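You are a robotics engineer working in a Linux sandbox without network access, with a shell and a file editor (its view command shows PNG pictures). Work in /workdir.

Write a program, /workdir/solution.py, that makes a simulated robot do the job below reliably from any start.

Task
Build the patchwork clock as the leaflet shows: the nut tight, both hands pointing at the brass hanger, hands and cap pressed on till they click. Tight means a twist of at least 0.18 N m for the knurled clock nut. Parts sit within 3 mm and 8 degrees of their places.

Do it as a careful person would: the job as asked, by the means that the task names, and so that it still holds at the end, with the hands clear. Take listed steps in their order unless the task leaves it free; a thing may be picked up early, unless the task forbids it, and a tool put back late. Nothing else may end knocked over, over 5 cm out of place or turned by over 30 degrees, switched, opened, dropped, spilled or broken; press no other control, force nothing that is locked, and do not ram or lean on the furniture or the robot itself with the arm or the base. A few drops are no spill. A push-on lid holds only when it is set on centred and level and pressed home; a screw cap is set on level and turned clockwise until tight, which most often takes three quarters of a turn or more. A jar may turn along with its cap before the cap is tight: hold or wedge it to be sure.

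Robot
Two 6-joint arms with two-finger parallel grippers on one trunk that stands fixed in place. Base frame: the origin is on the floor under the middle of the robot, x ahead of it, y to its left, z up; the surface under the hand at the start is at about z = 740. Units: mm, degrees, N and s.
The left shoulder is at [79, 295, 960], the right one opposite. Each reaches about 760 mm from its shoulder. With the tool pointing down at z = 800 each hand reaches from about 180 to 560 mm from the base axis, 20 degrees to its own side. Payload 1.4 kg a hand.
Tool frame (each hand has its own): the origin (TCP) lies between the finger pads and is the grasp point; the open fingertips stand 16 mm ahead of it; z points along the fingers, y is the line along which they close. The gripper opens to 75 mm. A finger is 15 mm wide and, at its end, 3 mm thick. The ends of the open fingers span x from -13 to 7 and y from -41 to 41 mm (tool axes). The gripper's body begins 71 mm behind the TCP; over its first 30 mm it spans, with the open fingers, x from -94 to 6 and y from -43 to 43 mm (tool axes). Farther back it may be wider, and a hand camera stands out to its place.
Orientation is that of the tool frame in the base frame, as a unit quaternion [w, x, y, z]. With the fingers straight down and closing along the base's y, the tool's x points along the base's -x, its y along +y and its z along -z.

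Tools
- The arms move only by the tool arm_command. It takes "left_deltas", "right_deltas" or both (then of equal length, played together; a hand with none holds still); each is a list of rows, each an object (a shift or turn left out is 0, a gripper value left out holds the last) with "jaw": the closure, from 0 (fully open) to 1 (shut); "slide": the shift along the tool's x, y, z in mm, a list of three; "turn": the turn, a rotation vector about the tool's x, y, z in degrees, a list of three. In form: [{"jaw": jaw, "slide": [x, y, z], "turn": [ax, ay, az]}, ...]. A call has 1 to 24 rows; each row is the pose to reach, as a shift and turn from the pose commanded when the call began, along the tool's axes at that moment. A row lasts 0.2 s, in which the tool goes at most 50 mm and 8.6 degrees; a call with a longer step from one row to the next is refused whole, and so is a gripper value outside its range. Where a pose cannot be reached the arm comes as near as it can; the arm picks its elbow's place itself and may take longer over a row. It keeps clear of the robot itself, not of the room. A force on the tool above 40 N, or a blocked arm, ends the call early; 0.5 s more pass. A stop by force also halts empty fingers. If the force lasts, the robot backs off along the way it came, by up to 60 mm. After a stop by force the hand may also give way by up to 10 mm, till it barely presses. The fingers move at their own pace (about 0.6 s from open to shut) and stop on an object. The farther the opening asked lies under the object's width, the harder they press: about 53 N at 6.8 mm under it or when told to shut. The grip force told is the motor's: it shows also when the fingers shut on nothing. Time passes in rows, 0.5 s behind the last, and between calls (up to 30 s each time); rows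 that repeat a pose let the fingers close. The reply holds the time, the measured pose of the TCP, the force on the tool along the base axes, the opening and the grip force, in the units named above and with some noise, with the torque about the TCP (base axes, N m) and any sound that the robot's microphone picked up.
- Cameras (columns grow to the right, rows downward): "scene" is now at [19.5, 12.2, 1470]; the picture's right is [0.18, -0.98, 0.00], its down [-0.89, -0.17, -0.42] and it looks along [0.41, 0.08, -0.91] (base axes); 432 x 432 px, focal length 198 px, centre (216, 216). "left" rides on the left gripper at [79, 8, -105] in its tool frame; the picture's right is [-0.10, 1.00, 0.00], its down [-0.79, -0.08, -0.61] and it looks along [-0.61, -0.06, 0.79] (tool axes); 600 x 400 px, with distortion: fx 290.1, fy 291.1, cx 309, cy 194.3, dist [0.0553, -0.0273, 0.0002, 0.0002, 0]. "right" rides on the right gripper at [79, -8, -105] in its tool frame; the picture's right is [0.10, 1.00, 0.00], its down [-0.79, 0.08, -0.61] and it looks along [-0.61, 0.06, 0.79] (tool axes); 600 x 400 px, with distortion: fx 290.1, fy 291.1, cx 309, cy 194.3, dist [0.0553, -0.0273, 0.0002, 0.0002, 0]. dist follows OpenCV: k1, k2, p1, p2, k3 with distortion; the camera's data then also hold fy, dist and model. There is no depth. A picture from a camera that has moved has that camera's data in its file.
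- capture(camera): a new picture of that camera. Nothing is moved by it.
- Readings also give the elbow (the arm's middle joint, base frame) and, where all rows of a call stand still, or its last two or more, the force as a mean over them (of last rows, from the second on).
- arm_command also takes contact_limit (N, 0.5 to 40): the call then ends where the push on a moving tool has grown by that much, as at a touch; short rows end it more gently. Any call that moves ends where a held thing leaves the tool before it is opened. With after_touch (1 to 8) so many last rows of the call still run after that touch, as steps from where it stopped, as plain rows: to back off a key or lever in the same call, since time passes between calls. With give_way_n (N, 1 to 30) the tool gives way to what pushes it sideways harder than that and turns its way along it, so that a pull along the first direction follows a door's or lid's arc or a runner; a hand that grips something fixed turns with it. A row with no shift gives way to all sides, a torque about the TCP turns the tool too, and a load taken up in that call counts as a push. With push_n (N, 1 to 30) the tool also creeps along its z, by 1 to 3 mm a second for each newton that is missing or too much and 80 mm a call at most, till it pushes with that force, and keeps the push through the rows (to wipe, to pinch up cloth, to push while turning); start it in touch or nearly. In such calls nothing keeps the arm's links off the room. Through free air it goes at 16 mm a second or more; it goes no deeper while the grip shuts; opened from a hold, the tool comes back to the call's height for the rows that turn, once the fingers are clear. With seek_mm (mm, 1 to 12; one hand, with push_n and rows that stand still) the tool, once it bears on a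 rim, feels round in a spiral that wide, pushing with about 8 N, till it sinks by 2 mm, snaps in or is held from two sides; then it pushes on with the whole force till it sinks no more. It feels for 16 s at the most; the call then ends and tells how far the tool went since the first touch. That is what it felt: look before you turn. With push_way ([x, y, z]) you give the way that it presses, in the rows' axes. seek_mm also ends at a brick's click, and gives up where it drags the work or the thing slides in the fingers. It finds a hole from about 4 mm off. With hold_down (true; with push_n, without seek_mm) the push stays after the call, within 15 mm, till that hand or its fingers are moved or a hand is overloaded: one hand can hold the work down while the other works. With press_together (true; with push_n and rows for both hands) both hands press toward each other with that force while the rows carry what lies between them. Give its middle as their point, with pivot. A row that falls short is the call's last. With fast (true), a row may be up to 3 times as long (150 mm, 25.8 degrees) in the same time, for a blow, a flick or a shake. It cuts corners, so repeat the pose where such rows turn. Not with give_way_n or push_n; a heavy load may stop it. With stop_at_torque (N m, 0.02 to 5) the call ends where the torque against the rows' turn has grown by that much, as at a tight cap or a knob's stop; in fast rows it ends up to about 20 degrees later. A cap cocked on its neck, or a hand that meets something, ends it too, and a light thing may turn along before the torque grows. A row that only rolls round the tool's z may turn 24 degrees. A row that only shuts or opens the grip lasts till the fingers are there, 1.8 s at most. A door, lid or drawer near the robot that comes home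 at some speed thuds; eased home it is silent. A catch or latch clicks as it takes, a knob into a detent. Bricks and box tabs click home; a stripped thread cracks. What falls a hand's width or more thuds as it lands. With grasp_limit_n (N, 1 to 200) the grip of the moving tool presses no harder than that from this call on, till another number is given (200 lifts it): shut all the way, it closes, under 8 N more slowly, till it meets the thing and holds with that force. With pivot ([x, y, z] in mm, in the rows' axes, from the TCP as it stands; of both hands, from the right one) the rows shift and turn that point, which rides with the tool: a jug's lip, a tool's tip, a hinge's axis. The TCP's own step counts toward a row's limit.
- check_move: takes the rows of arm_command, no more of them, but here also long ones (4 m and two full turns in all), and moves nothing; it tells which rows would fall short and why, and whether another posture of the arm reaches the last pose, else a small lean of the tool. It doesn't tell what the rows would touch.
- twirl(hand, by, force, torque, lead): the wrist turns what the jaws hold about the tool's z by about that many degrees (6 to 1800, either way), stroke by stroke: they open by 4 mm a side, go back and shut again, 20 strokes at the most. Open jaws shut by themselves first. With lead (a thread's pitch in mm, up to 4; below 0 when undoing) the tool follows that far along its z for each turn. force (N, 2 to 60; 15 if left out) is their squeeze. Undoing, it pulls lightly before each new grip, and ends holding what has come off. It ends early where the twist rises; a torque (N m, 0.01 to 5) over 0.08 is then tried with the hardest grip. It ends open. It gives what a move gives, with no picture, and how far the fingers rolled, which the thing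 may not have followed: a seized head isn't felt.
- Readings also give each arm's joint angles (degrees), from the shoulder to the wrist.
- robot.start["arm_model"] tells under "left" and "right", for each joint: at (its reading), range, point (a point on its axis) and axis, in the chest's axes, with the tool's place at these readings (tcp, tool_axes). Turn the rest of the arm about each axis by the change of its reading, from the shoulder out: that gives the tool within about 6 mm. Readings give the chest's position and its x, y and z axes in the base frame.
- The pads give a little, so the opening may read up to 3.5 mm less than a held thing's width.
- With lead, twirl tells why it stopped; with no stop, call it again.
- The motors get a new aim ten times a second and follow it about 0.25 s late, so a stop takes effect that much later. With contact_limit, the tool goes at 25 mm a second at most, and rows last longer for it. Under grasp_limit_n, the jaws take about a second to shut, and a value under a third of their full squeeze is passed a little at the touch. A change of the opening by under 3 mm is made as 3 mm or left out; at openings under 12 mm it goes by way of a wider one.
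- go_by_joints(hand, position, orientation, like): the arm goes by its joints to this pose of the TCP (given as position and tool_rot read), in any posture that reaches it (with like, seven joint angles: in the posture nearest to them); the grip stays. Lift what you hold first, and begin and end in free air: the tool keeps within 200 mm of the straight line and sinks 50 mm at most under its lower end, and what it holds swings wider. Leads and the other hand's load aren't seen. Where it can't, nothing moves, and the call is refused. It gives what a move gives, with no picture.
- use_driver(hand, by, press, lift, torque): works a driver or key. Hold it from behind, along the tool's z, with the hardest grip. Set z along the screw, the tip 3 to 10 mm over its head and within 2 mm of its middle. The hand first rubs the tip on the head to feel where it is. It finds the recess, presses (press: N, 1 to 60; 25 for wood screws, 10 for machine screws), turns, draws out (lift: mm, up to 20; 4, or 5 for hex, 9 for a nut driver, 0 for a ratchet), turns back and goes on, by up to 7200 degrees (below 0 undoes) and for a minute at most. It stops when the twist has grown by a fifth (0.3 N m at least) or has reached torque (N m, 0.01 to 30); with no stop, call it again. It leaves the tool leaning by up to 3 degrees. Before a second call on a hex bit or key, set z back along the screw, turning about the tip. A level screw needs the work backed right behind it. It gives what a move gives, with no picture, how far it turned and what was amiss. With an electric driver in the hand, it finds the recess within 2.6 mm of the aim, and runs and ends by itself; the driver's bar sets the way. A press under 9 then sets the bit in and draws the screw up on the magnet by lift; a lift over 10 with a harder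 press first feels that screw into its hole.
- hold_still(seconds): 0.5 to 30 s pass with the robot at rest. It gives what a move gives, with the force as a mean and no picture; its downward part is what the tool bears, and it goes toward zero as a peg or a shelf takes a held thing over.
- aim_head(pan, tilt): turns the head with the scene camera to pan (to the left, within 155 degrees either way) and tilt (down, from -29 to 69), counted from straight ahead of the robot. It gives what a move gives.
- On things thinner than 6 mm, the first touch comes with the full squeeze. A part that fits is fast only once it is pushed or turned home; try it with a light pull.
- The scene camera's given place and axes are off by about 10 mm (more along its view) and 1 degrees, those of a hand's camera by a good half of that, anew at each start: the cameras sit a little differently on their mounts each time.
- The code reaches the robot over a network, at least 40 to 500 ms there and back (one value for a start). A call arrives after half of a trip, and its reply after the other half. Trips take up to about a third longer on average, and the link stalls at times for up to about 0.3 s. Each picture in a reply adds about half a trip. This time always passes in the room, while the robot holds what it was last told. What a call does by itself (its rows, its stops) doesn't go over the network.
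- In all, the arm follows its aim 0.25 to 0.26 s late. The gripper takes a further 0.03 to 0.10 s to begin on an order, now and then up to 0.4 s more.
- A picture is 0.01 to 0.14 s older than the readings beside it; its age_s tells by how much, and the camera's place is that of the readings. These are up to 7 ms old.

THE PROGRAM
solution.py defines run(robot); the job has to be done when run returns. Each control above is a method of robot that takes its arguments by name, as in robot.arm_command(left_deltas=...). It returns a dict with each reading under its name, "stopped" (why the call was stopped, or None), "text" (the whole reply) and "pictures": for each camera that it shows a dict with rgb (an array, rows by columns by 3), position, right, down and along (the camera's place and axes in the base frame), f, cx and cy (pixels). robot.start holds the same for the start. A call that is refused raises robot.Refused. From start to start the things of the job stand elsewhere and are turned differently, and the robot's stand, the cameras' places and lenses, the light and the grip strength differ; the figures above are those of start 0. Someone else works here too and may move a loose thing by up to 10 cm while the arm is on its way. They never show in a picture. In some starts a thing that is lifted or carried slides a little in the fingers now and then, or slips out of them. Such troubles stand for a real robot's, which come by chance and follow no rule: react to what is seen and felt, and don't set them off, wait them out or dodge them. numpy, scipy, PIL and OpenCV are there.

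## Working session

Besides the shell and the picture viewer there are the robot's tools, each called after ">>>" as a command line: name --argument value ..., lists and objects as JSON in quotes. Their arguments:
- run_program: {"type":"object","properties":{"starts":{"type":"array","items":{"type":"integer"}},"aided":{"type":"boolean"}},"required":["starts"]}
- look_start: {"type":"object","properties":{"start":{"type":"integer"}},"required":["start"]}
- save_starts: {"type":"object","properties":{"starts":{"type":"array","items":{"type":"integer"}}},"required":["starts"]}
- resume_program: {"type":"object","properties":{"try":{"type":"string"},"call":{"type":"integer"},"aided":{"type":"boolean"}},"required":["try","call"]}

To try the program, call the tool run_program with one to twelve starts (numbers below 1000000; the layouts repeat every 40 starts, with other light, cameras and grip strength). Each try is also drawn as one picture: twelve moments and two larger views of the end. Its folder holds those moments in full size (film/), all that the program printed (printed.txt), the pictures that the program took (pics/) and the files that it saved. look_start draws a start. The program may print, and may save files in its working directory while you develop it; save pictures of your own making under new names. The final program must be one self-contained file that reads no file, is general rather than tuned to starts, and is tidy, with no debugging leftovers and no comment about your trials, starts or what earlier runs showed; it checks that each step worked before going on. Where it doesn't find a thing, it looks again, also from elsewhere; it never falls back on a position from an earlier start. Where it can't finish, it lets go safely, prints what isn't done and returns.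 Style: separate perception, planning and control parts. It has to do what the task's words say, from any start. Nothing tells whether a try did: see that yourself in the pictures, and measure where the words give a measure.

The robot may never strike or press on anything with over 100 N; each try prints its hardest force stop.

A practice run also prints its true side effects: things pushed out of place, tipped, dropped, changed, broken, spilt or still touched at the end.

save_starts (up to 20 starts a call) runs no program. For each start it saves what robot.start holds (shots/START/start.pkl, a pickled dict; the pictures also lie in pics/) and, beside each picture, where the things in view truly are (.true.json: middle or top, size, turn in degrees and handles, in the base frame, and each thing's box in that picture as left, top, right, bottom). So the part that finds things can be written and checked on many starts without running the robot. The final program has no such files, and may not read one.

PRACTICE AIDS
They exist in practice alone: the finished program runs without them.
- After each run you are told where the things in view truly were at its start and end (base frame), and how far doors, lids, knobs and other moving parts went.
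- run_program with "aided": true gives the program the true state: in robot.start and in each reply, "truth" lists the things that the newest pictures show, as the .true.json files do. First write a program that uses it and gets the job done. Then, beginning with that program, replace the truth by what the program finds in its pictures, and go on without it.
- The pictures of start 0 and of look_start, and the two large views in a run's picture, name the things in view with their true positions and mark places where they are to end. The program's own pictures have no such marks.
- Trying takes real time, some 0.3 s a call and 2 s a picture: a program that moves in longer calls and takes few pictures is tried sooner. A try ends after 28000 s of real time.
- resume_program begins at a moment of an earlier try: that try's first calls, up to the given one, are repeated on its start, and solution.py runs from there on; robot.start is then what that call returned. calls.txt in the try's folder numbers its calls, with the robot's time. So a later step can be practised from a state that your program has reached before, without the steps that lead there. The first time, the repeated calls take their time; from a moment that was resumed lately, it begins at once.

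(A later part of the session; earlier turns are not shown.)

>>> run_program --starts '[14,15,17,18,5,19,3,12,9,1,10,13]' --aided true

```text
start 14: the program ran to its end; ended at 2498 s after 1223 calls; force stops 0; side effects: none; picture: runs/041_start14/film.png
truly, at the start (base frame, mm): clock back plate middle [433.0, 141.0, 777.0], turned 178.0 degrees; red fabric petal middle [623.0, -16.0, 746.0], turned -117.0 degrees; yellow fabric petal middle [441.0, 464.0, 746.0], turned 87.0 degrees; green fabric petal middle [437.0, -383.0, 746.0], turned 52.0 degrees; blue fabric petal middle [568.0, 175.0, 746.0], turned -6.0 degrees; purple fabric petal middle [599.0, 509.0, 746.0], turned -160.0 degrees; pink fabric petal middle [522.0, -37.0, 746.0], turned -172.0 degrees; red fabric petal middle [342.0, 381.0, 746.0], turned -19.0 degrees; yellow fabric petal middle [640.0, 116.0, 746.0], turned 18.0 degrees; green fabric petal middle [487.0, 335.0, 746.0], turned -42.0 degrees; blue fabric petal middle [592.0, -97.0, 746.0], turned -99.0 degrees; purple fabric petal middle [522.0, -334.0, 746.0], turned 25.0 degrees; pink fabric petal middle [587.0, 349.0, 746.0], turned -172.0 degrees; centre medallion middle [402.0, 557.0, 744.0], turned 123.0 degrees; knurled clock nut middle [299.0, 233.0, 744.0], turned -10.0 degrees; short hour hand middle [353.0, -172.0, 743.0], turned 176.0 degrees
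truly, at the end (base frame, mm): clock back plate middle [430.0, 145.0, 777.0], turned 179.0 degrees; red fabric petal middle [429.0, 107.0, 770.0], turned 179.0 degrees; yellow fabric petal middle [458.0, 205.0, 770.0], turned -32.0 degrees; green fabric petal middle [384.0, 134.0, 770.0], turned 117.0 degrees; blue fabric petal middle [484.0, 158.0, 770.0], turned -93.0 degrees; purple fabric petal middle [476.0, 132.0, 770.0], turned -123.0 degrees; pink fabric petal middle [456.0, 113.0, 770.0], turned -152.0 degrees; red fabric petal middle [432.0, 213.0, 770.0], turned -3.0 degrees; yellow fabric petal middle [403.0, 115.0, 770.0], turned 149.0 degrees; green fabric petal middle [477.0, 185.0, 770.0], turned -62.0 degrees; blue fabric petal middle [377.0, 161.0, 770.0], turned 89.0 degrees; purple fabric petal middle [384.0, 188.0, 770.0], turned 58.0 degrees; pink fabric petal middle [405.0, 207.0, 770.0], turned 29.0 degrees; centre medallion middle [430.0, 161.0, 780.0], turned 113.0 degrees; knurled clock nut middle [430.0, 160.0, 788.0], turned -60.0 degrees; short hour hand middle [430.0, 139.0, 797.0], turned 180.0 degrees
the blue petal does not go onto its rib; trying again
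the purple petal does not seem to sit in its place; trying again
the clock is built {'hour': 1.0, 'minu': 0.3}
calls 1223 clock 2498.2 cpu 119

start 15: the program ran to its end; ended at 3160 s after 1499 calls; force stops 0; side effects: none; picture: runs/041_start15/film.png
truly, at the start (base frame, mm): clock back plate middle [545.0, 125.0, 777.0], turned -90.0 degrees; red fabric petal middle [536.0, -337.0, 746.0], turned 44.0 degrees; green fabric petal middle [444.0, -274.0, 746.0], turned 56.0 degrees; blue fabric petal middle [564.0, 330.0, 746.0], turned 125.0 degrees; purple fabric petal middle [355.0, 98.0, 746.0], turned 15.0 degrees; pink fabric petal middle [524.0, -72.0, 746.0], turned -107.0 degrees; red fabric petal middle [510.0, 504.0, 746.0], turned -142.0 degrees; yellow fabric petal middle [695.0, -25.0, 746.0], turned 113.0 degrees; green fabric petal middle [451.0, 291.0, 746.0], turned -123.0 degrees; blue fabric petal middle [591.0, -147.0, 746.0], turned -59.0 degrees; purple fabric petal middle [367.0, -8.0, 746.0], turned -102.0 degrees; pink fabric petal middle [692.0, 317.0, 746.0], turned 155.0 degrees; centre medallion middle [351.0, 392.0, 744.0], turned 86.0 degrees; knurled clock nut middle [372.0, 201.0, 744.0], turned -2.0 degrees; short hour hand middle [388.0, -98.0, 743.0], turned 160.0 degrees; long minute hand middle [513.0, -220.0, 743.0], turned 7.0 degrees
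truly, at the end (base frame, mm): clock back plate middle [391.0, 83.0, 777.0], turned -62.0 degrees; red fabric petal middle [425.0, 101.0, 770.0], turned -62.0 degrees; yellow fabric petal middle [432.0, 74.0, 770.0], turned -93.0 degrees; green fabric petal middle [333.0, 104.0, 770.0], turned 56.0 degrees; blue fabric petal middle [403.0, 29.0, 770.0], turned -153.0 degrees; purple fabric petal middle [380.0, 129.0, 770.0], turned -2.0 degrees; pink fabric petal middle [350.0, 31.0, 770.0], turned 148.0 degrees; red fabric petal middle [331.0, 51.0, 770.0], turned 118.0 degrees; yellow fabric petal middle [325.0, 78.0, 770.0], turned 88.0 degrees; green fabric petal middle [423.0, 48.0, 770.0], turned -124.0 degrees; blue fabric petal middle [353.0, 123.0, 770.0], turned 26.0 degrees; purple fabric petal middle [376.0, 23.0, 770.0], turned 177.0 degrees; pink fabric petal middle [406.0, 121.0, 770.0], turned -32.0 degrees; centre medallion middle [378.0, 76.0, 780.0], turned 43.0 degrees; knurled clock nut middle [378.0, 76.0, 788.0], turned -85.0 degrees; short hour hand middle [396.0, 86.0, 797.0], turned -60.0 degrees
the yellow petal does not go onto its rib; trying again
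the blue petal does not go onto its rib; trying again
the minute hand has moved; trying again
something is in the way of the right hand; trying again
the clock is built {'minu': -2.0}
calls 1499 clock 3159.6 cpu 148

start 17: the program ran to its end; ended at 2591 s after 1260 calls; force stops 1, the hardest at 40 N; side effects: none; picture: runs/041_start17/film.png
truly, at the start (base frame, mm): clock back plate middle [555.0, 135.0, 777.0], turned -176.0 degrees; red fabric petal middle [594.0, -44.0, 746.0], turned 179.0 degrees; yellow fabric petal middle [345.0, 19.0, 746.0], turned -135.0 degrees; green fabric petal middle [432.0, -90.0, 746.0], turned -99.0 degrees; blue fabric petal middle [532.0, 330.0, 746.0], turned 38.0 degrees; purple fabric petal middle [370.0, 324.0, 746.0], turned 70.0 degrees; pink fabric petal middle [370.0, 91.0, 746.0], turned -93.0 degrees; red fabric petal middle [572.0, 443.0, 746.0], turned -13.0 degrees; yellow fabric petal middle [554.0, -159.0, 746.0], turned 86.0 degrees; green fabric petal middle [398.0, 237.0, 746.0], turned -10.0 degrees; blue fabric petal middle [570.0, -310.0, 746.0], turned -84.0 degrees; purple fabric petal middle [439.0, -257.0, 746.0], turned 65.0 degrees; pink fabric petal middle [349.0, 503.0, 746.0], turned 169.0 degrees; centre medallion middle [428.0, 448.0, 744.0], turned -163.0 degrees; knurled clock nut middle [685.0, 306.0, 744.0], turned -154.0 degrees; short hour hand middle [343.0, -143.0, 743.0], turned 10.0 degrees
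truly, at the end (base frame, mm): clock back plate middle [447.0, 171.0, 777.0], turned -168.0 degrees; red fabric petal middle [454.0, 134.0, 770.0], turned -168.0 degrees; yellow fabric petal middle [460.0, 236.0, 770.0], turned -19.0 degrees; green fabric petal middle [404.0, 150.0, 770.0], turned 132.0 degrees; blue fabric petal middle [496.0, 197.0, 770.0], turned -78.0 degrees; purple fabric petal middle [393.0, 203.0, 770.0], turned 71.0 degrees; pink fabric petal middle [408.0, 225.0, 770.0], turned 41.0 degrees; red fabric petal middle [433.0, 238.0, 770.0], turned 12.0 degrees; yellow fabric petal middle [427.0, 135.0, 770.0], turned 162.0 degrees; green fabric petal middle [483.0, 221.0, 770.0], turned -49.0 degrees; blue fabric petal middle [391.0, 175.0, 770.0], turned 101.0 degrees; purple fabric petal middle [494.0, 170.0, 770.0], turned -108.0 degrees; pink fabric petal middle [479.0, 147.0, 770.0], turned -138.0 degrees; centre medallion middle [443.0, 186.0, 780.0], turned 167.0 degrees; knurled clock nut middle [444.0, 186.0, 788.0], turned 146.0 degrees; short hour hand middle [448.0, 166.0, 797.0], turned -169.0 degrees
the clock is built {'hour': 1.6, 'minu': -0.0}
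calls 1260 clock 2591.0 cpu 126

start 18: the program ran to its end; ended at 2062 s after 1025 calls; force stops 0; side effects: none; picture: runs/041_start18/film.png
truly, at the start (base frame, mm): clock back plate middle [397.0, -39.0, 777.0], turned -90.0 degrees; red fabric petal middle [407.0, -354.0, 746.0], turned 99.0 degrees; yellow fabric petal middle [557.0, -84.0, 746.0], turned -157.0 degrees; green fabric petal middle [620.0, -226.0, 746.0], turned -104.0 degrees; blue fabric petal middle [221.0, 122.0, 746.0], turned 2.0 degrees; purple fabric petal middle [304.0, 222.0, 746.0], turned 103.0 degrees; pink fabric petal middle [654.0, -311.0, 746.0], turned -46.0 degrees; red fabric petal middle [377.0, 276.0, 746.0], turned -9.0 degrees; yellow fabric petal middle [397.0, -202.0, 746.0], turned 88.0 degrees; green fabric petal middle [348.0, 103.0, 746.0], turned -74.0 degrees; blue fabric petal middle [201.0, -75.0, 746.0], turned 48.0 degrees; purple fabric petal middle [245.0, 6.0, 746.0], turned -178.0 degrees; pink fabric petal middle [583.0, 169.0, 746.0], turned 6.0 degrees; centre medallion middle [520.0, 298.0, 744.0], turned 76.0 degrees; knurled clock nut middle [376.0, 172.0, 744.0], turned -2.0 degrees; short hour hand middle [307.0, -443.0, 743.0], turned -17.0 degrees
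truly, at the end (base frame, mm): clock back plate middle [379.0, -54.0, 777.0], turned -85.0 degrees; red fabric petal middle [311.0, -60.0, 770.0], turned 96.0 degrees; yellow fabric petal middle [412.0, -78.0, 770.0], turned -115.0 degrees; green fabric petal middle [333.0, -12.0, 770.0], turned 34.0 degrees; blue fabric petal middle [369.0, -109.0, 770.0], turned -177.0 degrees; purple fabric petal middle [342.0, -104.0, 770.0], turned 155.0 degrees; pink fabric petal middle [320.0, -86.0, 770.0], turned 125.0 degrees; red fabric petal middle [417.0, -51.0, 770.0], turned -85.0 degrees; yellow fabric petal middle [316.0, -33.0, 770.0], turned 65.0 degrees; green fabric petal middle [394.0, -99.0, 770.0], turned -145.0 degrees; blue fabric petal middle [359.0, -2.0, 770.0], turned 4.0 degrees; purple fabric petal middle [386.0, -7.0, 770.0], turned -25.0 degrees; pink fabric petal middle [408.0, -25.0, 770.0], turned -55.0 degrees; centre medallion middle [365.0, -56.0, 780.0], turned -10.0 degrees; knurled clock nut middle [364.0, -56.0, 788.0], turned -102.0 degrees; short hour hand middle [384.0, -54.0, 797.0], turned -85.0 degrees
the clock is built {'hour': 0.6, 'minu': 0.1}
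calls 1025 clock 2061.6 cpu 98

start 5: the program ran to its end; ended at 2701 s after 1137 calls; force stops 0; side effects: none; picture: runs/041_start5/film.png
truly, at the start (base frame, mm): clock back plate middle [411.0, 65.0, 777.0], turned -80.0 degrees; red fabric petal middle [440.0, -212.0, 746.0], turned -161.0 degrees; yellow fabric petal middle [589.0, 75.0, 746.0], turned -54.0 degrees; green fabric petal middle [389.0, -134.0, 746.0], turned 91.0 degrees; blue fabric petal middle [531.0, 217.0, 746.0], turned -88.0 degrees; purple fabric petal middle [473.0, 408.0, 746.0], turned 164.0 degrees; pink fabric petal middle [551.0, -100.0, 746.0], turned -16.0 degrees; red fabric petal middle [329.0, 304.0, 746.0], turned -97.0 degrees; yellow fabric petal middle [576.0, -340.0, 746.0], turned -109.0 degrees; green fabric petal middle [640.0, 218.0, 746.0], turned 142.0 degrees; blue fabric petal middle [633.0, -100.0, 746.0], turned -104.0 degrees; purple fabric petal middle [319.0, -411.0, 746.0], turned -150.0 degrees; pink fabric petal middle [646.0, 427.0, 746.0], turned 6.0 degrees; centre medallion middle [576.0, 312.0, 744.0], turned 132.0 degrees; knurled clock nut middle [618.0, 146.0, 744.0], turned -31.0 degrees; short hour hand middle [467.0, -292.0, 743.0], turned -68.0 degrees
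truly, at the end (base frame, mm): clock back plate middle [402.0, 73.0, 777.0], turned -80.0 degrees; red fabric petal middle [440.0, 79.0, 770.0], turned -81.0 degrees; yellow fabric petal middle [337.0, 88.0, 770.0], turned 70.0 degrees; green fabric petal middle [352.0, 111.0, 770.0], turned 40.0 degrees; blue fabric petal middle [378.0, 123.0, 770.0], turned 10.0 degrees; purple fabric petal middle [405.0, 120.0, 770.0], turned -20.0 degrees; pink fabric petal middle [346.0, 36.0, 770.0], turned 131.0 degrees; red fabric petal middle [335.0, 61.0, 770.0], turned 100.0 degrees; yellow fabric petal middle [437.0, 52.0, 770.0], turned -111.0 degrees; green fabric petal middle [421.0, 30.0, 770.0], turned -140.0 degrees; blue fabric petal middle [397.0, 18.0, 770.0], turned -171.0 degrees; purple fabric petal middle [369.0, 20.0, 770.0], turned 160.0 degrees; pink fabric petal middle [428.0, 105.0, 770.0], turned -51.0 degrees; centre medallion middle [388.0, 70.0, 780.0], turned 99.0 degrees; knurled clock nut middle [387.0, 70.0, 788.0], turned -104.0 degrees; short hour hand middle [407.0, 74.0, 797.0], turned -78.0 degrees
the fingers missed the yellow petal; trying again
the clock is built {'minu': -0.6}
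calls 1137 clock 2700.9 cpu 110

start 19: the program ran to its end; ended at 2353 s after 1081 calls; force stops 0; side effects: none; picture: runs/041_start19/film.png
truly, at the start (base frame, mm): clock back plate middle [514.0, 153.0, 777.0], turned -86.0 degrees; red fabric petal middle [555.0, -241.0, 746.0], turned -4.0 degrees; yellow fabric petal middle [464.0, 484.0, 746.0], turned 64.0 degrees; green fabric petal middle [657.0, -242.0, 746.0], turned 145.0 degrees; purple fabric petal middle [366.0, 336.0, 746.0], turned -88.0 degrees; pink fabric petal middle [651.0, -26.0, 746.0], turned 166.0 degrees; red fabric petal middle [337.0, 469.0, 746.0], turned -6.0 degrees; yellow fabric petal middle [604.0, -157.0, 746.0], turned -106.0 degrees; green fabric petal middle [332.0, 250.0, 746.0], turned 54.0 degrees; blue fabric petal middle [564.0, -32.0, 746.0], turned 61.0 degrees; purple fabric petal middle [424.0, -55.0, 746.0], turned 167.0 degrees; pink fabric petal middle [575.0, 559.0, 746.0], turned -179.0 degrees; centre medallion middle [512.0, 341.0, 744.0], turned 45.0 degrees; knurled clock nut middle [400.0, 410.0, 744.0], turned -146.0 degrees; short hour hand middle [440.0, -217.0, 743.0], turned -156.0 degrees; long minute hand middle [549.0, -307.0, 743.0], turned -82.0 degrees
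truly, at the end (base frame, mm): clock back plate middle [448.0, 176.0, 777.0], turned -84.0 degrees; red fabric petal middle [380.0, 169.0, 770.0], turned 96.0 degrees; yellow fabric petal middle [384.0, 196.0, 770.0], turned 65.0 degrees; green fabric petal middle [465.0, 131.0, 770.0], turned -144.0 degrees; blue fabric petal middle [427.0, 227.0, 770.0], turned 6.0 degrees; purple fabric petal middle [454.0, 223.0, 770.0], turned -24.0 degrees; pink fabric petal middle [475.0, 206.0, 770.0], turned -54.0 degrees; red fabric petal middle [486.0, 181.0, 770.0], turned -84.0 degrees; yellow fabric petal middle [482.0, 153.0, 770.0], turned -115.0 degrees; green fabric petal middle [401.0, 217.0, 770.0], turned 35.0 degrees; blue fabric petal middle [439.0, 122.0, 770.0], turned -173.0 degrees; purple fabric petal middle [411.0, 126.0, 770.0], turned 157.0 degrees; pink fabric petal middle [390.0, 143.0, 770.0], turned 126.0 degrees; centre medallion middle [432.0, 175.0, 780.0], turned -69.0 degrees; knurled clock nut middle [433.0, 174.0, 788.0], turned 122.0 degrees; short hour hand middle [453.0, 177.0, 797.0], turned -83.0 degrees
the clock is built {'hour': -0.9, 'minu': -0.0}
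calls 1081 clock 2353.3 cpu 103

start 3: the program ran to its end; ended at 2511 s after 1182 calls; force stops 0; side effects: none; picture: runs/041_start3/film.png
truly, at the start (base frame, mm): clock back plate middle [505.0, 139.0, 777.0], turned -180.0 degrees; red fabric petal middle [260.0, -307.0, 746.0], turned 59.0 degrees; yellow fabric petal middle [466.0, 365.0, 746.0], turned -44.0 degrees; green fabric petal middle [573.0, -105.0, 746.0], turned 151.0 degrees; blue fabric petal middle [387.0, 511.0, 746.0], turned 49.0 degrees; purple fabric petal middle [336.0, 182.0, 746.0], turned -10.0 degrees; pink fabric petal middle [681.0, -188.0, 746.0], turned 46.0 degrees; red fabric petal middle [599.0, 415.0, 746.0], turned 165.0 degrees; yellow fabric petal middle [306.0, -27.0, 746.0], turned -32.0 degrees; green fabric petal middle [588.0, 336.0, 746.0], turned -70.0 degrees; blue fabric petal middle [520.0, -282.0, 746.0], turned 1.0 degrees; purple fabric petal middle [323.0, 89.0, 746.0], turned 38.0 degrees; pink fabric petal middle [273.0, 345.0, 746.0], turned -32.0 degrees; centre medallion middle [362.0, 398.0, 744.0], turned 3.0 degrees; knurled clock nut middle [494.0, 558.0, 744.0], turned -77.0 degrees; short hour hand middle [396.0, -116.0, 743.0], turned 55.0 degrees
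truly, at the end (base frame, mm): clock back plate middle [442.0, 163.0, 777.0], turned -173.0 degrees; red fabric petal middle [433.0, 231.0, 770.0], turned 8.0 degrees; yellow fabric petal middle [461.0, 227.0, 770.0], turned -23.0 degrees; green fabric petal middle [397.0, 146.0, 770.0], turned 127.0 degrees; blue fabric petal middle [493.0, 185.0, 770.0], turned -83.0 degrees; purple fabric petal middle [391.0, 199.0, 770.0], turned 67.0 degrees; pink fabric petal middle [472.0, 135.0, 770.0], turned -143.0 degrees; red fabric petal middle [446.0, 125.0, 770.0], turned -172.0 degrees; yellow fabric petal middle [419.0, 129.0, 770.0], turned 157.0 degrees; green fabric petal middle [482.0, 210.0, 770.0], turned -53.0 degrees; blue fabric petal middle [387.0, 172.0, 770.0], turned 96.0 degrees; purple fabric petal middle [489.0, 158.0, 770.0], turned -113.0 degrees; pink fabric petal middle [408.0, 220.0, 770.0], turned 37.0 degrees; centre medallion middle [440.0, 178.0, 780.0], turned -40.0 degrees; knurled clock nut middle [440.0, 178.0, 788.0], turned 130.0 degrees; short hour hand middle [442.0, 158.0, 797.0], turned -174.0 degrees
the blue petal has moved; trying again
the blue petal has moved; trying again
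the fingers missed the blue petal; trying again
the clock is built {'hour': -0.7, 'minu': -0.9}
calls 1182 clock 2510.9 cpu 115

start 12: the program ran to its end; ended at 2329 s after 1043 calls; force stops 0; side effects: none; picture: runs/041_start12/film.png
truly, at the start (base frame, mm): clock back plate middle [480.0, 155.0, 777.0], turned -96.0 degrees; red fabric petal middle [509.0, -356.0, 746.0], turned 21.0 degrees; yellow fabric petal middle [649.0, 287.0, 746.0], turned 44.0 degrees; green fabric petal middle [337.0, -32.0, 746.0], turned -92.0 degrees; blue fabric petal middle [539.0, 355.0, 746.0], turned 145.0 degrees; purple fabric petal middle [435.0, 372.0, 746.0], turned -79.0 degrees; pink fabric petal middle [507.0, -68.0, 746.0], turned 107.0 degrees; red fabric petal middle [395.0, 548.0, 746.0], turned -29.0 degrees; yellow fabric petal middle [606.0, -31.0, 746.0], turned -119.0 degrees; green fabric petal middle [503.0, 547.0, 746.0], turned -168.0 degrees; blue fabric petal middle [658.0, 63.0, 746.0], turned -6.0 degrees; purple fabric petal middle [306.0, 174.0, 746.0], turned -16.0 degrees; pink fabric petal middle [325.0, 371.0, 746.0], turned -111.0 degrees; centre medallion middle [535.0, 465.0, 744.0], turned 80.0 degrees; knurled clock nut middle [592.0, 536.0, 744.0], turned -56.0 degrees; short hour hand middle [383.0, -219.0, 743.0], turned 111.0 degrees
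truly, at the end (base frame, mm): clock back plate middle [447.0, 166.0, 777.0], turned -104.0 degrees; red fabric petal middle [381.0, 183.0, 770.0], turned 77.0 degrees; yellow fabric petal middle [394.0, 207.0, 770.0], turned 46.0 degrees; green fabric petal middle [417.0, 221.0, 770.0], turned 14.0 degrees; blue fabric petal middle [420.0, 118.0, 770.0], turned 166.0 degrees; purple fabric petal middle [396.0, 132.0, 770.0], turned 135.0 degrees; pink fabric petal middle [484.0, 185.0, 770.0], turned -74.0 degrees; red fabric petal middle [484.0, 157.0, 770.0], turned -104.0 degrees; yellow fabric petal middle [471.0, 133.0, 770.0], turned -133.0 degrees; green fabric petal middle [447.0, 119.0, 770.0], turned -164.0 degrees; blue fabric petal middle [445.0, 222.0, 770.0], turned -14.0 degrees; purple fabric petal middle [470.0, 209.0, 770.0], turned -45.0 degrees; pink fabric petal middle [382.0, 155.0, 770.0], turned 106.0 degrees; centre medallion middle [432.0, 170.0, 780.0], turned -24.0 degrees; knurled clock nut middle [433.0, 170.0, 788.0], turned -113.0 degrees; short hour hand middle [453.0, 165.0, 797.0], turned -104.0 degrees
the red petal has moved; trying again
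the clock is built {'hour': -0.5, 'minu': 0.1}
calls 1043 clock 2329.2 cpu 106

start 9: the program ran to its end; ended at 2567 s after 1226 calls; force stops 0; side effects: none; picture: runs/041_start9/film.png
truly, at the start (base frame, mm): clock back plate middle [409.0, 14.0, 777.0], turned -87.0 degrees; red fabric petal middle [475.0, -311.0, 746.0], turned -77.0 degrees; yellow fabric petal middle [568.0, 201.0, 746.0], turned 52.0 degrees; green fabric petal middle [276.0, -273.0, 746.0], turned -43.0 degrees; blue fabric petal middle [577.0, 113.0, 746.0], turned 25.0 degrees; purple fabric petal middle [381.0, 289.0, 746.0], turned 89.0 degrees; pink fabric petal middle [488.0, -428.0, 746.0], turned -49.0 degrees; red fabric petal middle [251.0, 50.0, 746.0], turned 157.0 degrees; yellow fabric petal middle [373.0, -322.0, 746.0], turned 125.0 degrees; green fabric petal middle [390.0, 166.0, 746.0], turned 19.0 degrees; blue fabric petal middle [586.0, -107.0, 746.0], turned -75.0 degrees; purple fabric petal middle [422.0, -138.0, 746.0], turned 3.0 degrees; pink fabric petal middle [282.0, 260.0, 746.0], turned -24.0 degrees; centre medallion middle [485.0, 357.0, 744.0], turned -87.0 degrees; knurled clock nut middle [623.0, 367.0, 744.0], turned 22.0 degrees; short hour hand middle [277.0, -387.0, 743.0], turned 97.0 degrees
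truly, at the end (base frame, mm): clock back plate middle [374.0, 36.0, 777.0], turned -99.0 degrees; red fabric petal middle [411.0, 30.0, 770.0], turned -98.0 degrees; yellow fabric petal middle [317.0, 72.0, 770.0], turned 50.0 degrees; green fabric petal middle [379.0, -11.0, 770.0], turned -159.0 degrees; blue fabric petal middle [367.0, 91.0, 770.0], turned -10.0 degrees; purple fabric petal middle [326.0, -4.0, 770.0], turned 140.0 degrees; pink fabric petal middle [309.0, 19.0, 770.0], turned 112.0 degrees; red fabric petal middle [306.0, 47.0, 770.0], turned 81.0 degrees; yellow fabric petal middle [400.0, 5.0, 770.0], turned -128.0 degrees; green fabric petal middle [339.0, 88.0, 770.0], turned 20.0 degrees; blue fabric petal middle [351.0, -15.0, 770.0], turned 171.0 degrees; purple fabric petal middle [392.0, 80.0, 770.0], turned -39.0 degrees; pink fabric petal middle [408.0, 58.0, 770.0], turned -69.0 degrees; centre medallion middle [359.0, 39.0, 780.0], turned -124.0 degrees; knurled clock nut middle [359.0, 39.0, 788.0], turned -63.0 degrees; short hour hand middle [379.0, 36.0, 797.0], turned -97.0 degrees
the pink petal does not go onto its rib; trying again
the hour hand has moved; trying again
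the clock is built {'hour': 0.5, 'minu': 0.7}
calls 1226 clock 2567.0 cpu 123

start 1: the program ran to its end; ended at 2198 s after 1000 calls; force stops 0; side effects: none; picture: runs/041_start1/film.png
truly, at the start (base frame, mm): clock back plate middle [395.0, -10.0, 777.0], turned -88.0 degrees; red fabric petal middle [419.0, -387.0, 746.0], turned -46.0 degrees; yellow fabric petal middle [472.0, 415.0, 746.0], turned 127.0 degrees; green fabric petal middle [359.0, -171.0, 746.0], turned 41.0 degrees; blue fabric petal middle [515.0, 256.0, 746.0], turned 93.0 degrees; purple fabric petal middle [271.0, 368.0, 746.0], turned 167.0 degrees; pink fabric petal middle [429.0, -507.0, 746.0], turned 28.0 degrees; red fabric petal middle [363.0, 263.0, 746.0], turned -18.0 degrees; yellow fabric petal middle [534.0, -374.0, 746.0], turned 90.0 degrees; green fabric petal middle [222.0, 59.0, 746.0], turned -166.0 degrees; blue fabric petal middle [563.0, -151.0, 746.0], turned -88.0 degrees; purple fabric petal middle [487.0, -197.0, 746.0], turned -180.0 degrees; pink fabric petal middle [375.0, 176.0, 746.0], turned -58.0 degrees; centre medallion middle [496.0, 145.0, 744.0], turned 25.0 degrees; knurled clock nut middle [335.0, 333.0, 744.0], turned -125.0 degrees; short hour hand middle [285.0, -357.0, 743.0], turned 128.0 degrees
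truly, at the end (base frame, mm): clock back plate middle [363.0, -34.0, 777.0], turned -80.0 degrees; red fabric petal middle [296.0, -45.0, 770.0], turned 100.0 degrees; yellow fabric petal middle [398.0, -55.0, 770.0], turned -110.0 degrees; green fabric petal middle [314.0, 4.0, 770.0], turned 40.0 degrees; blue fabric petal middle [339.0, 16.0, 770.0], turned 10.0 degrees; purple fabric petal middle [367.0, 14.0, 770.0], turned -21.0 degrees; pink fabric petal middle [307.0, -70.0, 770.0], turned 130.0 degrees; red fabric petal middle [401.0, -27.0, 770.0], turned -82.0 degrees; yellow fabric petal middle [298.0, -18.0, 770.0], turned 69.0 degrees; green fabric petal middle [382.0, -78.0, 770.0], turned -141.0 degrees; blue fabric petal middle [357.0, -89.0, 770.0], turned -172.0 degrees; purple fabric petal middle [330.0, -87.0, 770.0], turned 159.0 degrees; pink fabric petal middle [389.0, -2.0, 770.0], turned -51.0 degrees; centre medallion middle [348.0, -37.0, 780.0], turned -9.0 degrees; knurled clock nut middle [348.0, -36.0, 788.0], turned 139.0 degrees; short hour hand middle [368.0, -33.0, 797.0], turned -81.0 degrees
the clock is built {'hour': 1.8, 'minu': -0.8}
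calls 1000 clock 2198.1 cpu 101

start 10: the program ran to its end; ended at 2501 s after 1170 calls; force stops 0; side effects: none; picture: runs/041_start10/film.png
truly, at the start (base frame, mm): clock back plate middle [395.0, 25.0, 777.0], turned -90.0 degrees; red fabric petal middle [225.0, -406.0, 746.0], turned -140.0 degrees; yellow fabric petal middle [351.0, 192.0, 746.0], turned 96.0 degrees; green fabric petal middle [236.0, -138.0, 746.0], turned -105.0 degrees; blue fabric petal middle [317.0, 286.0, 746.0], turned -155.0 degrees; purple fabric petal middle [302.0, 388.0, 746.0], turned -136.0 degrees; pink fabric petal middle [547.0, -245.0, 746.0], turned -105.0 degrees; red fabric petal middle [620.0, 390.0, 746.0], turned 139.0 degrees; yellow fabric petal middle [555.0, 84.0, 746.0], turned 61.0 degrees; green fabric petal middle [204.0, 30.0, 746.0], turned -174.0 degrees; blue fabric petal middle [365.0, -174.0, 746.0], turned 11.0 degrees; purple fabric petal middle [358.0, -486.0, 746.0], turned 159.0 degrees; pink fabric petal middle [214.0, 169.0, 746.0], turned 126.0 degrees; centre medallion middle [473.0, 279.0, 744.0], turned 122.0 degrees; knurled clock nut middle [480.0, 196.0, 744.0], turned -173.0 degrees; short hour hand middle [353.0, -279.0, 743.0], turned -10.0 degrees
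truly, at the end (base frame, mm): clock back plate middle [373.0, 42.0, 777.0], turned -99.0 degrees; red fabric petal middle [305.0, 53.0, 770.0], turned 80.0 degrees; yellow fabric petal middle [316.0, 78.0, 770.0], turned 50.0 degrees; green fabric petal middle [377.0, -6.0, 770.0], turned -160.0 degrees; blue fabric petal middle [349.0, -8.0, 770.0], turned 170.0 degrees; purple fabric petal middle [324.0, 3.0, 770.0], turned 140.0 degrees; pink fabric petal middle [308.0, 25.0, 770.0], turned 110.0 degrees; red fabric petal middle [410.0, 36.0, 770.0], turned -100.0 degrees; yellow fabric petal middle [399.0, 11.0, 770.0], turned -131.0 degrees; green fabric petal middle [338.0, 94.0, 770.0], turned 20.0 degrees; blue fabric petal middle [366.0, 97.0, 770.0], turned -11.0 degrees; purple fabric petal middle [391.0, 85.0, 770.0], turned -40.0 degrees; pink fabric petal middle [407.0, 63.0, 770.0], turned -70.0 degrees; centre medallion middle [358.0, 45.0, 780.0], turned 173.0 degrees; knurled clock nut middle [358.0, 44.0, 788.0], turned -171.0 degrees; short hour hand middle [378.0, 41.0, 797.0], turned -98.0 degrees
the clock is built {'hour': 0.3, 'minu': -0.7}
calls 1170 clock 2500.9 cpu 114

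start 13: the program ran to its end; ended at 2292 s after 1131 calls; force stops 0; side effects: none; picture: runs/041_start13/film.png
truly, at the start (base frame, mm): clock back plate middle [418.0, 155.0, 777.0], turned -93.0 degrees; red fabric petal middle [217.0, -179.0, 746.0], turned 6.0 degrees; yellow fabric petal middle [244.0, 535.0, 746.0], turned 130.0 degrees; green fabric petal middle [386.0, -3.0, 746.0], turned 46.0 degrees; blue fabric petal middle [253.0, 257.0, 746.0], turned 53.0 degrees; purple fabric petal middle [369.0, 502.0, 746.0], turned 102.0 degrees; pink fabric petal middle [623.0, -98.0, 746.0], turned 101.0 degrees; red fabric petal middle [396.0, 583.0, 746.0], turned 80.0 degrees; yellow fabric petal middle [316.0, -130.0, 746.0], turned -90.0 degrees; green fabric petal middle [296.0, 345.0, 746.0], turned 163.0 degrees; blue fabric petal middle [283.0, 0.0, 746.0], turned 164.0 degrees; purple fabric petal middle [309.0, -284.0, 746.0], turned 36.0 degrees; pink fabric petal middle [480.0, 306.0, 746.0], turned 99.0 degrees; centre medallion middle [475.0, 429.0, 744.0], turned -103.0 degrees; knurled clock nut middle [376.0, 339.0, 744.0], turned -47.0 degrees; short hour hand middle [398.0, -177.0, 743.0], turned 103.0 degrees
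truly, at the end (base frame, mm): clock back plate middle [415.0, 160.0, 777.0], turned -94.0 degrees; red fabric petal middle [346.0, 165.0, 770.0], turned 87.0 degrees; yellow fabric petal middle [356.0, 191.0, 770.0], turned 56.0 degrees; green fabric petal middle [377.0, 209.0, 770.0], turned 25.0 degrees; blue fabric petal middle [404.0, 214.0, 770.0], turned -5.0 degrees; purple fabric petal middle [430.0, 204.0, 770.0], turned -34.0 degrees; pink fabric petal middle [448.0, 183.0, 770.0], turned -64.0 degrees; red fabric petal middle [453.0, 156.0, 770.0], turned -95.0 degrees; yellow fabric petal middle [443.0, 130.0, 770.0], turned -125.0 degrees; green fabric petal middle [422.0, 113.0, 770.0], turned -155.0 degrees; blue fabric petal middle [395.0, 108.0, 770.0], turned 175.0 degrees; purple fabric petal middle [370.0, 117.0, 770.0], turned 145.0 degrees; pink fabric petal middle [352.0, 138.0, 770.0], turned 116.0 degrees; centre medallion middle [400.0, 161.0, 780.0], turned 148.0 degrees; knurled clock nut middle [400.0, 161.0, 788.0], turned -139.0 degrees; short hour hand middle [420.0, 160.0, 797.0], turned -93.0 degrees
the clock is built {'hour': 0.4, 'minu': -0.0}
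calls 1131 clock 2291.9 cpu 104
```

```bash
cd /workdir && ls runs/041_start15 && python tl.py 041 | cut -c1-220 && cat tl.py | head -40
```

```text
calls.txt
film
film.png
log.txt
pics
printed.txt
replies.pkl
solution.py
state_102.pkl
state_1026.pkl
state_1045.pkl
state_1082.pkl
state_116.pkl
state_1222.pkl
state_1244.pkl
state_1274.pkl
state_1300.pkl
state_1306.pkl
state_131.pkl
state_1328.pkl
state_1354.pkl
state_1374.pkl
state_1412.pkl
state_1443.pkl
state_1459.pkl
state_1499.pkl
state_153.pkl
state_174.pkl
state_189.pkl
state_212.pkl
state_227.pkl
state_328.pkl
state_339.pkl
state_350.pkl
state_373.pkl
state_396.pkl
state_414.pkl
state_426.pkl
state_463.pkl
state_486.pkl
state_504.pkl
state_519.pkl
state_532.pkl
state_650.pkl
state_661.pkl
state_679.pkl
state_703.pkl
state_717.pkl
state_735.pkl
state_748.pkl
state_763.pkl
state_780.pkl
state_823.pkl
state_845.pkl
state_862.pkl
state_876.pkl
state_903.pkl
state_919.pkl
state_967.pkl
state_987.pkl
1 83:redL (1) 112:redR 138:yelR (2) 170:yelL> 193:yelL (2) 222:greR (2) 254:greR> 276:greR (1) 302:bluL (2) 338:bluR (2) 384:purR (4) 419:purL> 442:purL (1) 468:pinL (2) 497:pinR> 520:pinR (3) 556:REVIEW 563:SLIDE_ 577:R

3 81:SLIDE_ 97:REVIEW 106:redL (1) 133:redR> 156:redL 187:yelL (2) 215:yelR> 240:yelL (1) 271:greR> 295:greL (1) 325:greL> 345:greL (4) 379:bluL (5) 419:bluR> 443:bluL !pick 451:bluL !sight_part 453:bluR> !pick 471:REVIE

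5 81:redL (1) 110:redR (1) 140:yelR (9) 202:yelL> !pick 219:REVIEW 226:SEARCH 233:yelL> 256:yelL (4) 296:greR (3) 331:greL> 355:greR (1) 384:bluL (1) 412:bluR> 437:bluR (1) 462:purR (4) 498:purL> 523:purL (1) 549:pinR (2

9 81:redR 107:redR (1) 136:yelR (3) 182:yelL> 209:yelR 235:greL (2) 269:greR> 292:greR (1) 319:bluL (2) 356:bluR> 380:bluR (1) 414:purL (3) 451:purR 479:pinR (20) !fit_petal 600:REVIEW 609:SEARCH 618:pinR (1) 655:pinL> 6

10 85:redR 86:redL> 110:redL (1) 137:redR> 165:redR (1) 193:yelL (3) 227:yelL> 249:yelL (1) 277:greR (9) 340:greR> 362:greR (2) 393:bluL (2) 425:bluR (2) 457:purL (3) 492:purR> 518:purL (4) 559:pinR (3) 598:pinL> 625:pin

12 83:redR> !sight_part 86:redL> 108:redL (2) 139:redR> 164:redL 195:yelL (1) 223:yelR> 246:yelL (2) 280:greL (3) 312:greL (1) 341:bluL (3) 374:bluL> 394:bluL (3) 426:purL 450:purL (2) 479:pinL (3) 519:pinR> 542:pinL (4)

13 82:redL (2) 121:redR> 146:redL 174:yelL (5) 222:yelL (1) 249:greL (1) 279:greL 280:greL> 299:greL (2) 329:bluR> 352:bluL (1) 384:bluL 385:bluL> 405:bluL (4) 439:purL (2) 469:purR> 493:purL (3) 532:pinL (1) 563:pinR> 5

14 83:redL (4) 120:redR> 144:redL (1) 175:yelL (3) 213:yelL> 236:yelL (2) 267:greL (1) 291:greR> 315:greL (1) 351:bluL (1) 378:bluR> 402:bluL (20) !fit_petal 523:REVIEW 529:SEARCH 537:bluL (4) 575:purL (1) !fit_petal 606

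15 80:SLIDE_ 95:REVIEW 102:redL (1) 131:redR> 153:redL (1) 189:bluR> 212:yelL (15) !fit_petal 315:REVIEW 322:SEARCH 328:yelL 350:yelR> 373:yelL (2) 414:greL (6) 463:greR> 486:greL (1) 519:bluL (20) !fit_petal 635:REVIEW 

17 158:SLIDE_ 175:REVIEW 181:redL (1) 209:redR (1) 239:yelL (2) 272:yelR> 298:yelL (1) 327:greL (4) 361:SLIDE_ 372:REVIEW 378:greR> 402:greL (1) 432:bluL (3) 465:bluR> 489:bluL (3) 524:purL (2) 559:purR> 580:purL (2) 615

18 82:redL (1) 109:redR> 134:redR (3) 170:yelR (1) 198:yelR (1) 224:greR (1) 253:greR> 276:greR (2) 306:bluR> 327:bluR (1) 353:bluR> 374:bluL (1) 404:purL (2) 436:purR> 461:purL (3) 495:pinL (2) 526:pinR> 550:pinR (3) 58

19 80:SLIDE_ 96:REVIEW 103:redL 128:redR (1) 163:yelL (3) 199:yelR> 222:yelL (1) 255:greL (4) 291:greR (1) 323:bluR> 342:bluL (1) 371:bluL> 392:bluL (1) 419:purL (4) 458:purL (2) 488:pinL (3) 524:pinR> 548:pinL (2) 589:R

"""tl.py RUN [starts]: timeline of each start"""
import sys,glob,re
for d in sorted(glob.glob(f'/workdir/runs/{sys.argv[1]}*'),key=lambda d:int(d.split('start')[1])):
    if len(sys.argv)>2 and d.split('start')[1] not in sys.argv[2].split(','): continue
    out=[];strokes=0
    for l in open(d+'/log.txt'):
        m=re.match(r'\[(\d+) \d+s\] (.*)',l)
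        if not m: continue
        n,t=m.groups();t=t.strip()
        if t.startswith('STROKE'): strokes+=1
        e=None
        if t.startswith('PLAN') and 'None' not in t[:12]:
            k=re.search(r"'([a-z ]+)', '(\w)",t);e=k[1][:3]+k[2].upper()+('>' if 'RELAY' in t else '')
        elif t.startswith('TROUBLE'): e='!'+' '.join(t.split()[2:3])
        elif re.match(r'(TIGHTEN|PRESS_ON|SET_HAND|SLIDE_PLATE|SEARCH|REVIEW_PLATE)',t): e=t.split()[0][:6]
        if e:
            if strokes: out.append(f'({strokes})');strokes=0
            out.append(f'{n}:{e}' if e[0]!='!' else e)
    print(d.split('start')[1],' '.join(out),n,'\n')
```

View /workdir/runs/041_start15/film.png

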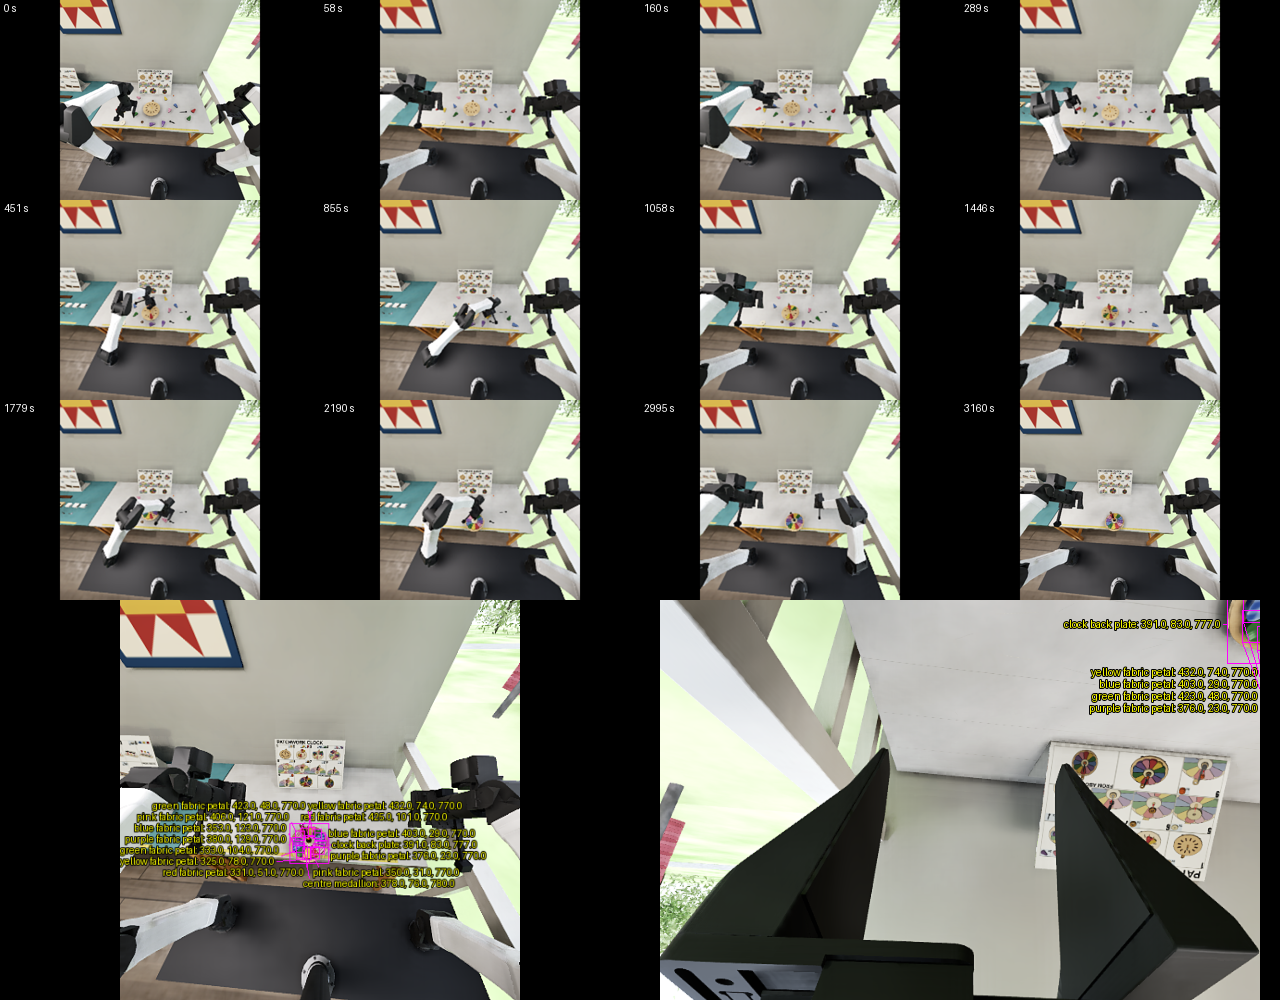

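```bash
cd /workdir && cat zoom.py && ls runs/041_start15/pics | tail -5 && python tl.py 041 | cut -c200-900 | grep -v '^$' | sed 's/  */ /g' | cut -c1-700
```

```text
"""zoom.py run:call[,call] ... [-l colour] : crops round the fingers, optionally with a likeness map"""
from dev import *
args=sys.argv[1:];col=None;box=(200,90,440,290)
if '-l' in args: i=args.index('-l');col=args[i+1];del args[i:i+2]
if '-b' in args: i=args.index('-b');box=eval(args[i+1]);del args[i:i+2]
ims=[];sc=400/(box[2]-box[0])
for a in args:
    run,ns=a.split(':');R=replies(run)
    for n in map(int,ns.split(',')):
        while not R[n].get('pictures'): n+=1
        b=state_before(run,max(n,min(checkpoints(run))));side=list(R[n]['pictures'])[0];v=view_of(b.arms[side=='right'],R[n])
        cut=lambda im:cv2.resize(np.ascontiguousarray(im[box[1]:box[3],box[0]:box[2]]),None,fx=sc,fy=sc,interpolation=cv2.INTER_CUBIC)
        im=cut((np.clip(v.rgb/1.3,0,1)**.7*255).astype(np.uint8)[...,::-1]);cv2.putText(im,f'{run[4:]} {n}',(3,14),0,.5,(0,0,255));ims.append(im)
        if col: ims.append(cut(np.dstack([(v.likeness(col)*255).astype(np.uint8)]*3)))
while len(ims)%4: ims.append(ims[0]*0)
cv2.imwrite('tmp/a.png',np.vstack([np.hstack(ims[k:k+4]) for k in range(0,len(ims),4)]))
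989_left.png
992_left.json
992_left.png
995_left.json
995_left.png
VIEW 563:SLIDE_ 577:REVIEW 584:medL> 613:medR 658:nutL (2) 704:TIGHTE !twist 845:houR (2) 887:minR (6) 944:capR 1000 
bluR> !pick 471:REVIEW 481:SEARCH 491:bluR> 510:bluL (2) 548:purL (2) 576:purL (1) 601:pinL> 623:pinL (1) 649:pinR> 672:pinL (3) 712:REVIEW 720:SLIDE_ 735:REVIEW 742:medL 776:nutL 809:TIGHTE !twist !twist 947:houR> 975:houL (3) 1029:minR> 1053:minL (3) 1103:capR> 1127:capL 1182 
:purL (1) 549:pinR (2) 585:pinL (1) 620:REVIEW 626:medL 670:nutL (3) 718:TIGHTE !twist !twist 863:houR> 886:houL (2) 937:minR> 972:minL (5) 1025:SLIDE_ 1038:REVIEW 1048:capR> 1073:capL 1137 
:pinR (1) 655:pinL> 678:pinL (2) 710:REVIEW 719:SLIDE_ 731:REVIEW 737:medL 770:nutL 810:TIGHTE !twist !twist 944:houR> !sight_part 950:houR> 978:houL 1025:minR> 1060:minL (5) 1116:capR> 1141:capL 1226 
(3) 598:pinL> 625:pinL (2) 659:REVIEW 668:SLIDE_ 683:REVIEW 689:medL (5) 739:nutL (2) 780:TIGHTE !twist 930:houR> 954:houL (9) 1019:minR (6) 1072:capR> 1100:capL 1170 
19:pinR> 542:pinL (4) 588:REVIEW 595:SLIDE_ 607:REVIEW 613:medL 657:nutL 700:TIGHTE !twist 830:houR> 857:houL 897:minR> 919:minL (3) 968:capL 1043 
:pinL (1) 563:pinR> 586:pinL (5) 632:REVIEW 639:medL 685:nutL 725:TIGHTE !twist !twist 891:houR> 916:houL (2) 966:minR> 988:minL (2) 1039:capR> 1072:capL 1131 
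rL (1) !fit_petal 606:REVIEW 612:purR> 638:purL (1) 667:pinR (1) 701:pinL> 726:pinL (2) 761:REVIEW 768:medL (1) 810:nutL 849:TIGHTE !twist 985:houR> 1009:houL (3) 1061:minR> 1085:minL (5) 1142:capR> 1168:capL 1223 
fit_petal 635:REVIEW 643:SEARCH 650:bluL (2) 679:bluR> 703:bluL (2) 735:purL (1) 763:purR (8) 823:pinR> 845:pinL (1) 876:pinL> 903:pinL (2) 941:REVIEW 948:SLIDE_ 960:REVIEW 967:medL (1) 1026:nutL (5) 1082:TIGHTE !twist 1222:houL (1) 1274:minR> 1300:minL !sight_part 1306:minL (2) 1367:SEARCH 1374:capR> !poise 1395:REVIEW 1403:SEARCH 1412:capR> 1443:capL 1499 
urR> 580:purL (2) 615:pinL (2) 647:pinL (4) 687:REVIEW 693:SLIDE_ 705:REVIEW 712:medL (1) 755:nutL> 783:nutL 819:TIGHTE !twist !twist 960:houR> 983:houL (5) 1046:minR> 1079:minL (22) 1215:capL 1260 
pinR> 550:pinR (3) 586:REVIEW 592:SLIDE_ 603:REVIEW 609:medL> 638:medR 683:nutL> 712:nutR 755:TIGHTE !twist 891:houR (1) 935:minR (2) 978:capR 1025 
R> 548:pinL (2) 589:REVIEW 597:SLIDE_ 609:REVIEW 616:medL 658:nutL (2) 700:TIGHTE !twist 832:houR> 859:houL (3) 916:minR> 950:minL (3) 997:capR> 1025:capL 1081 
```

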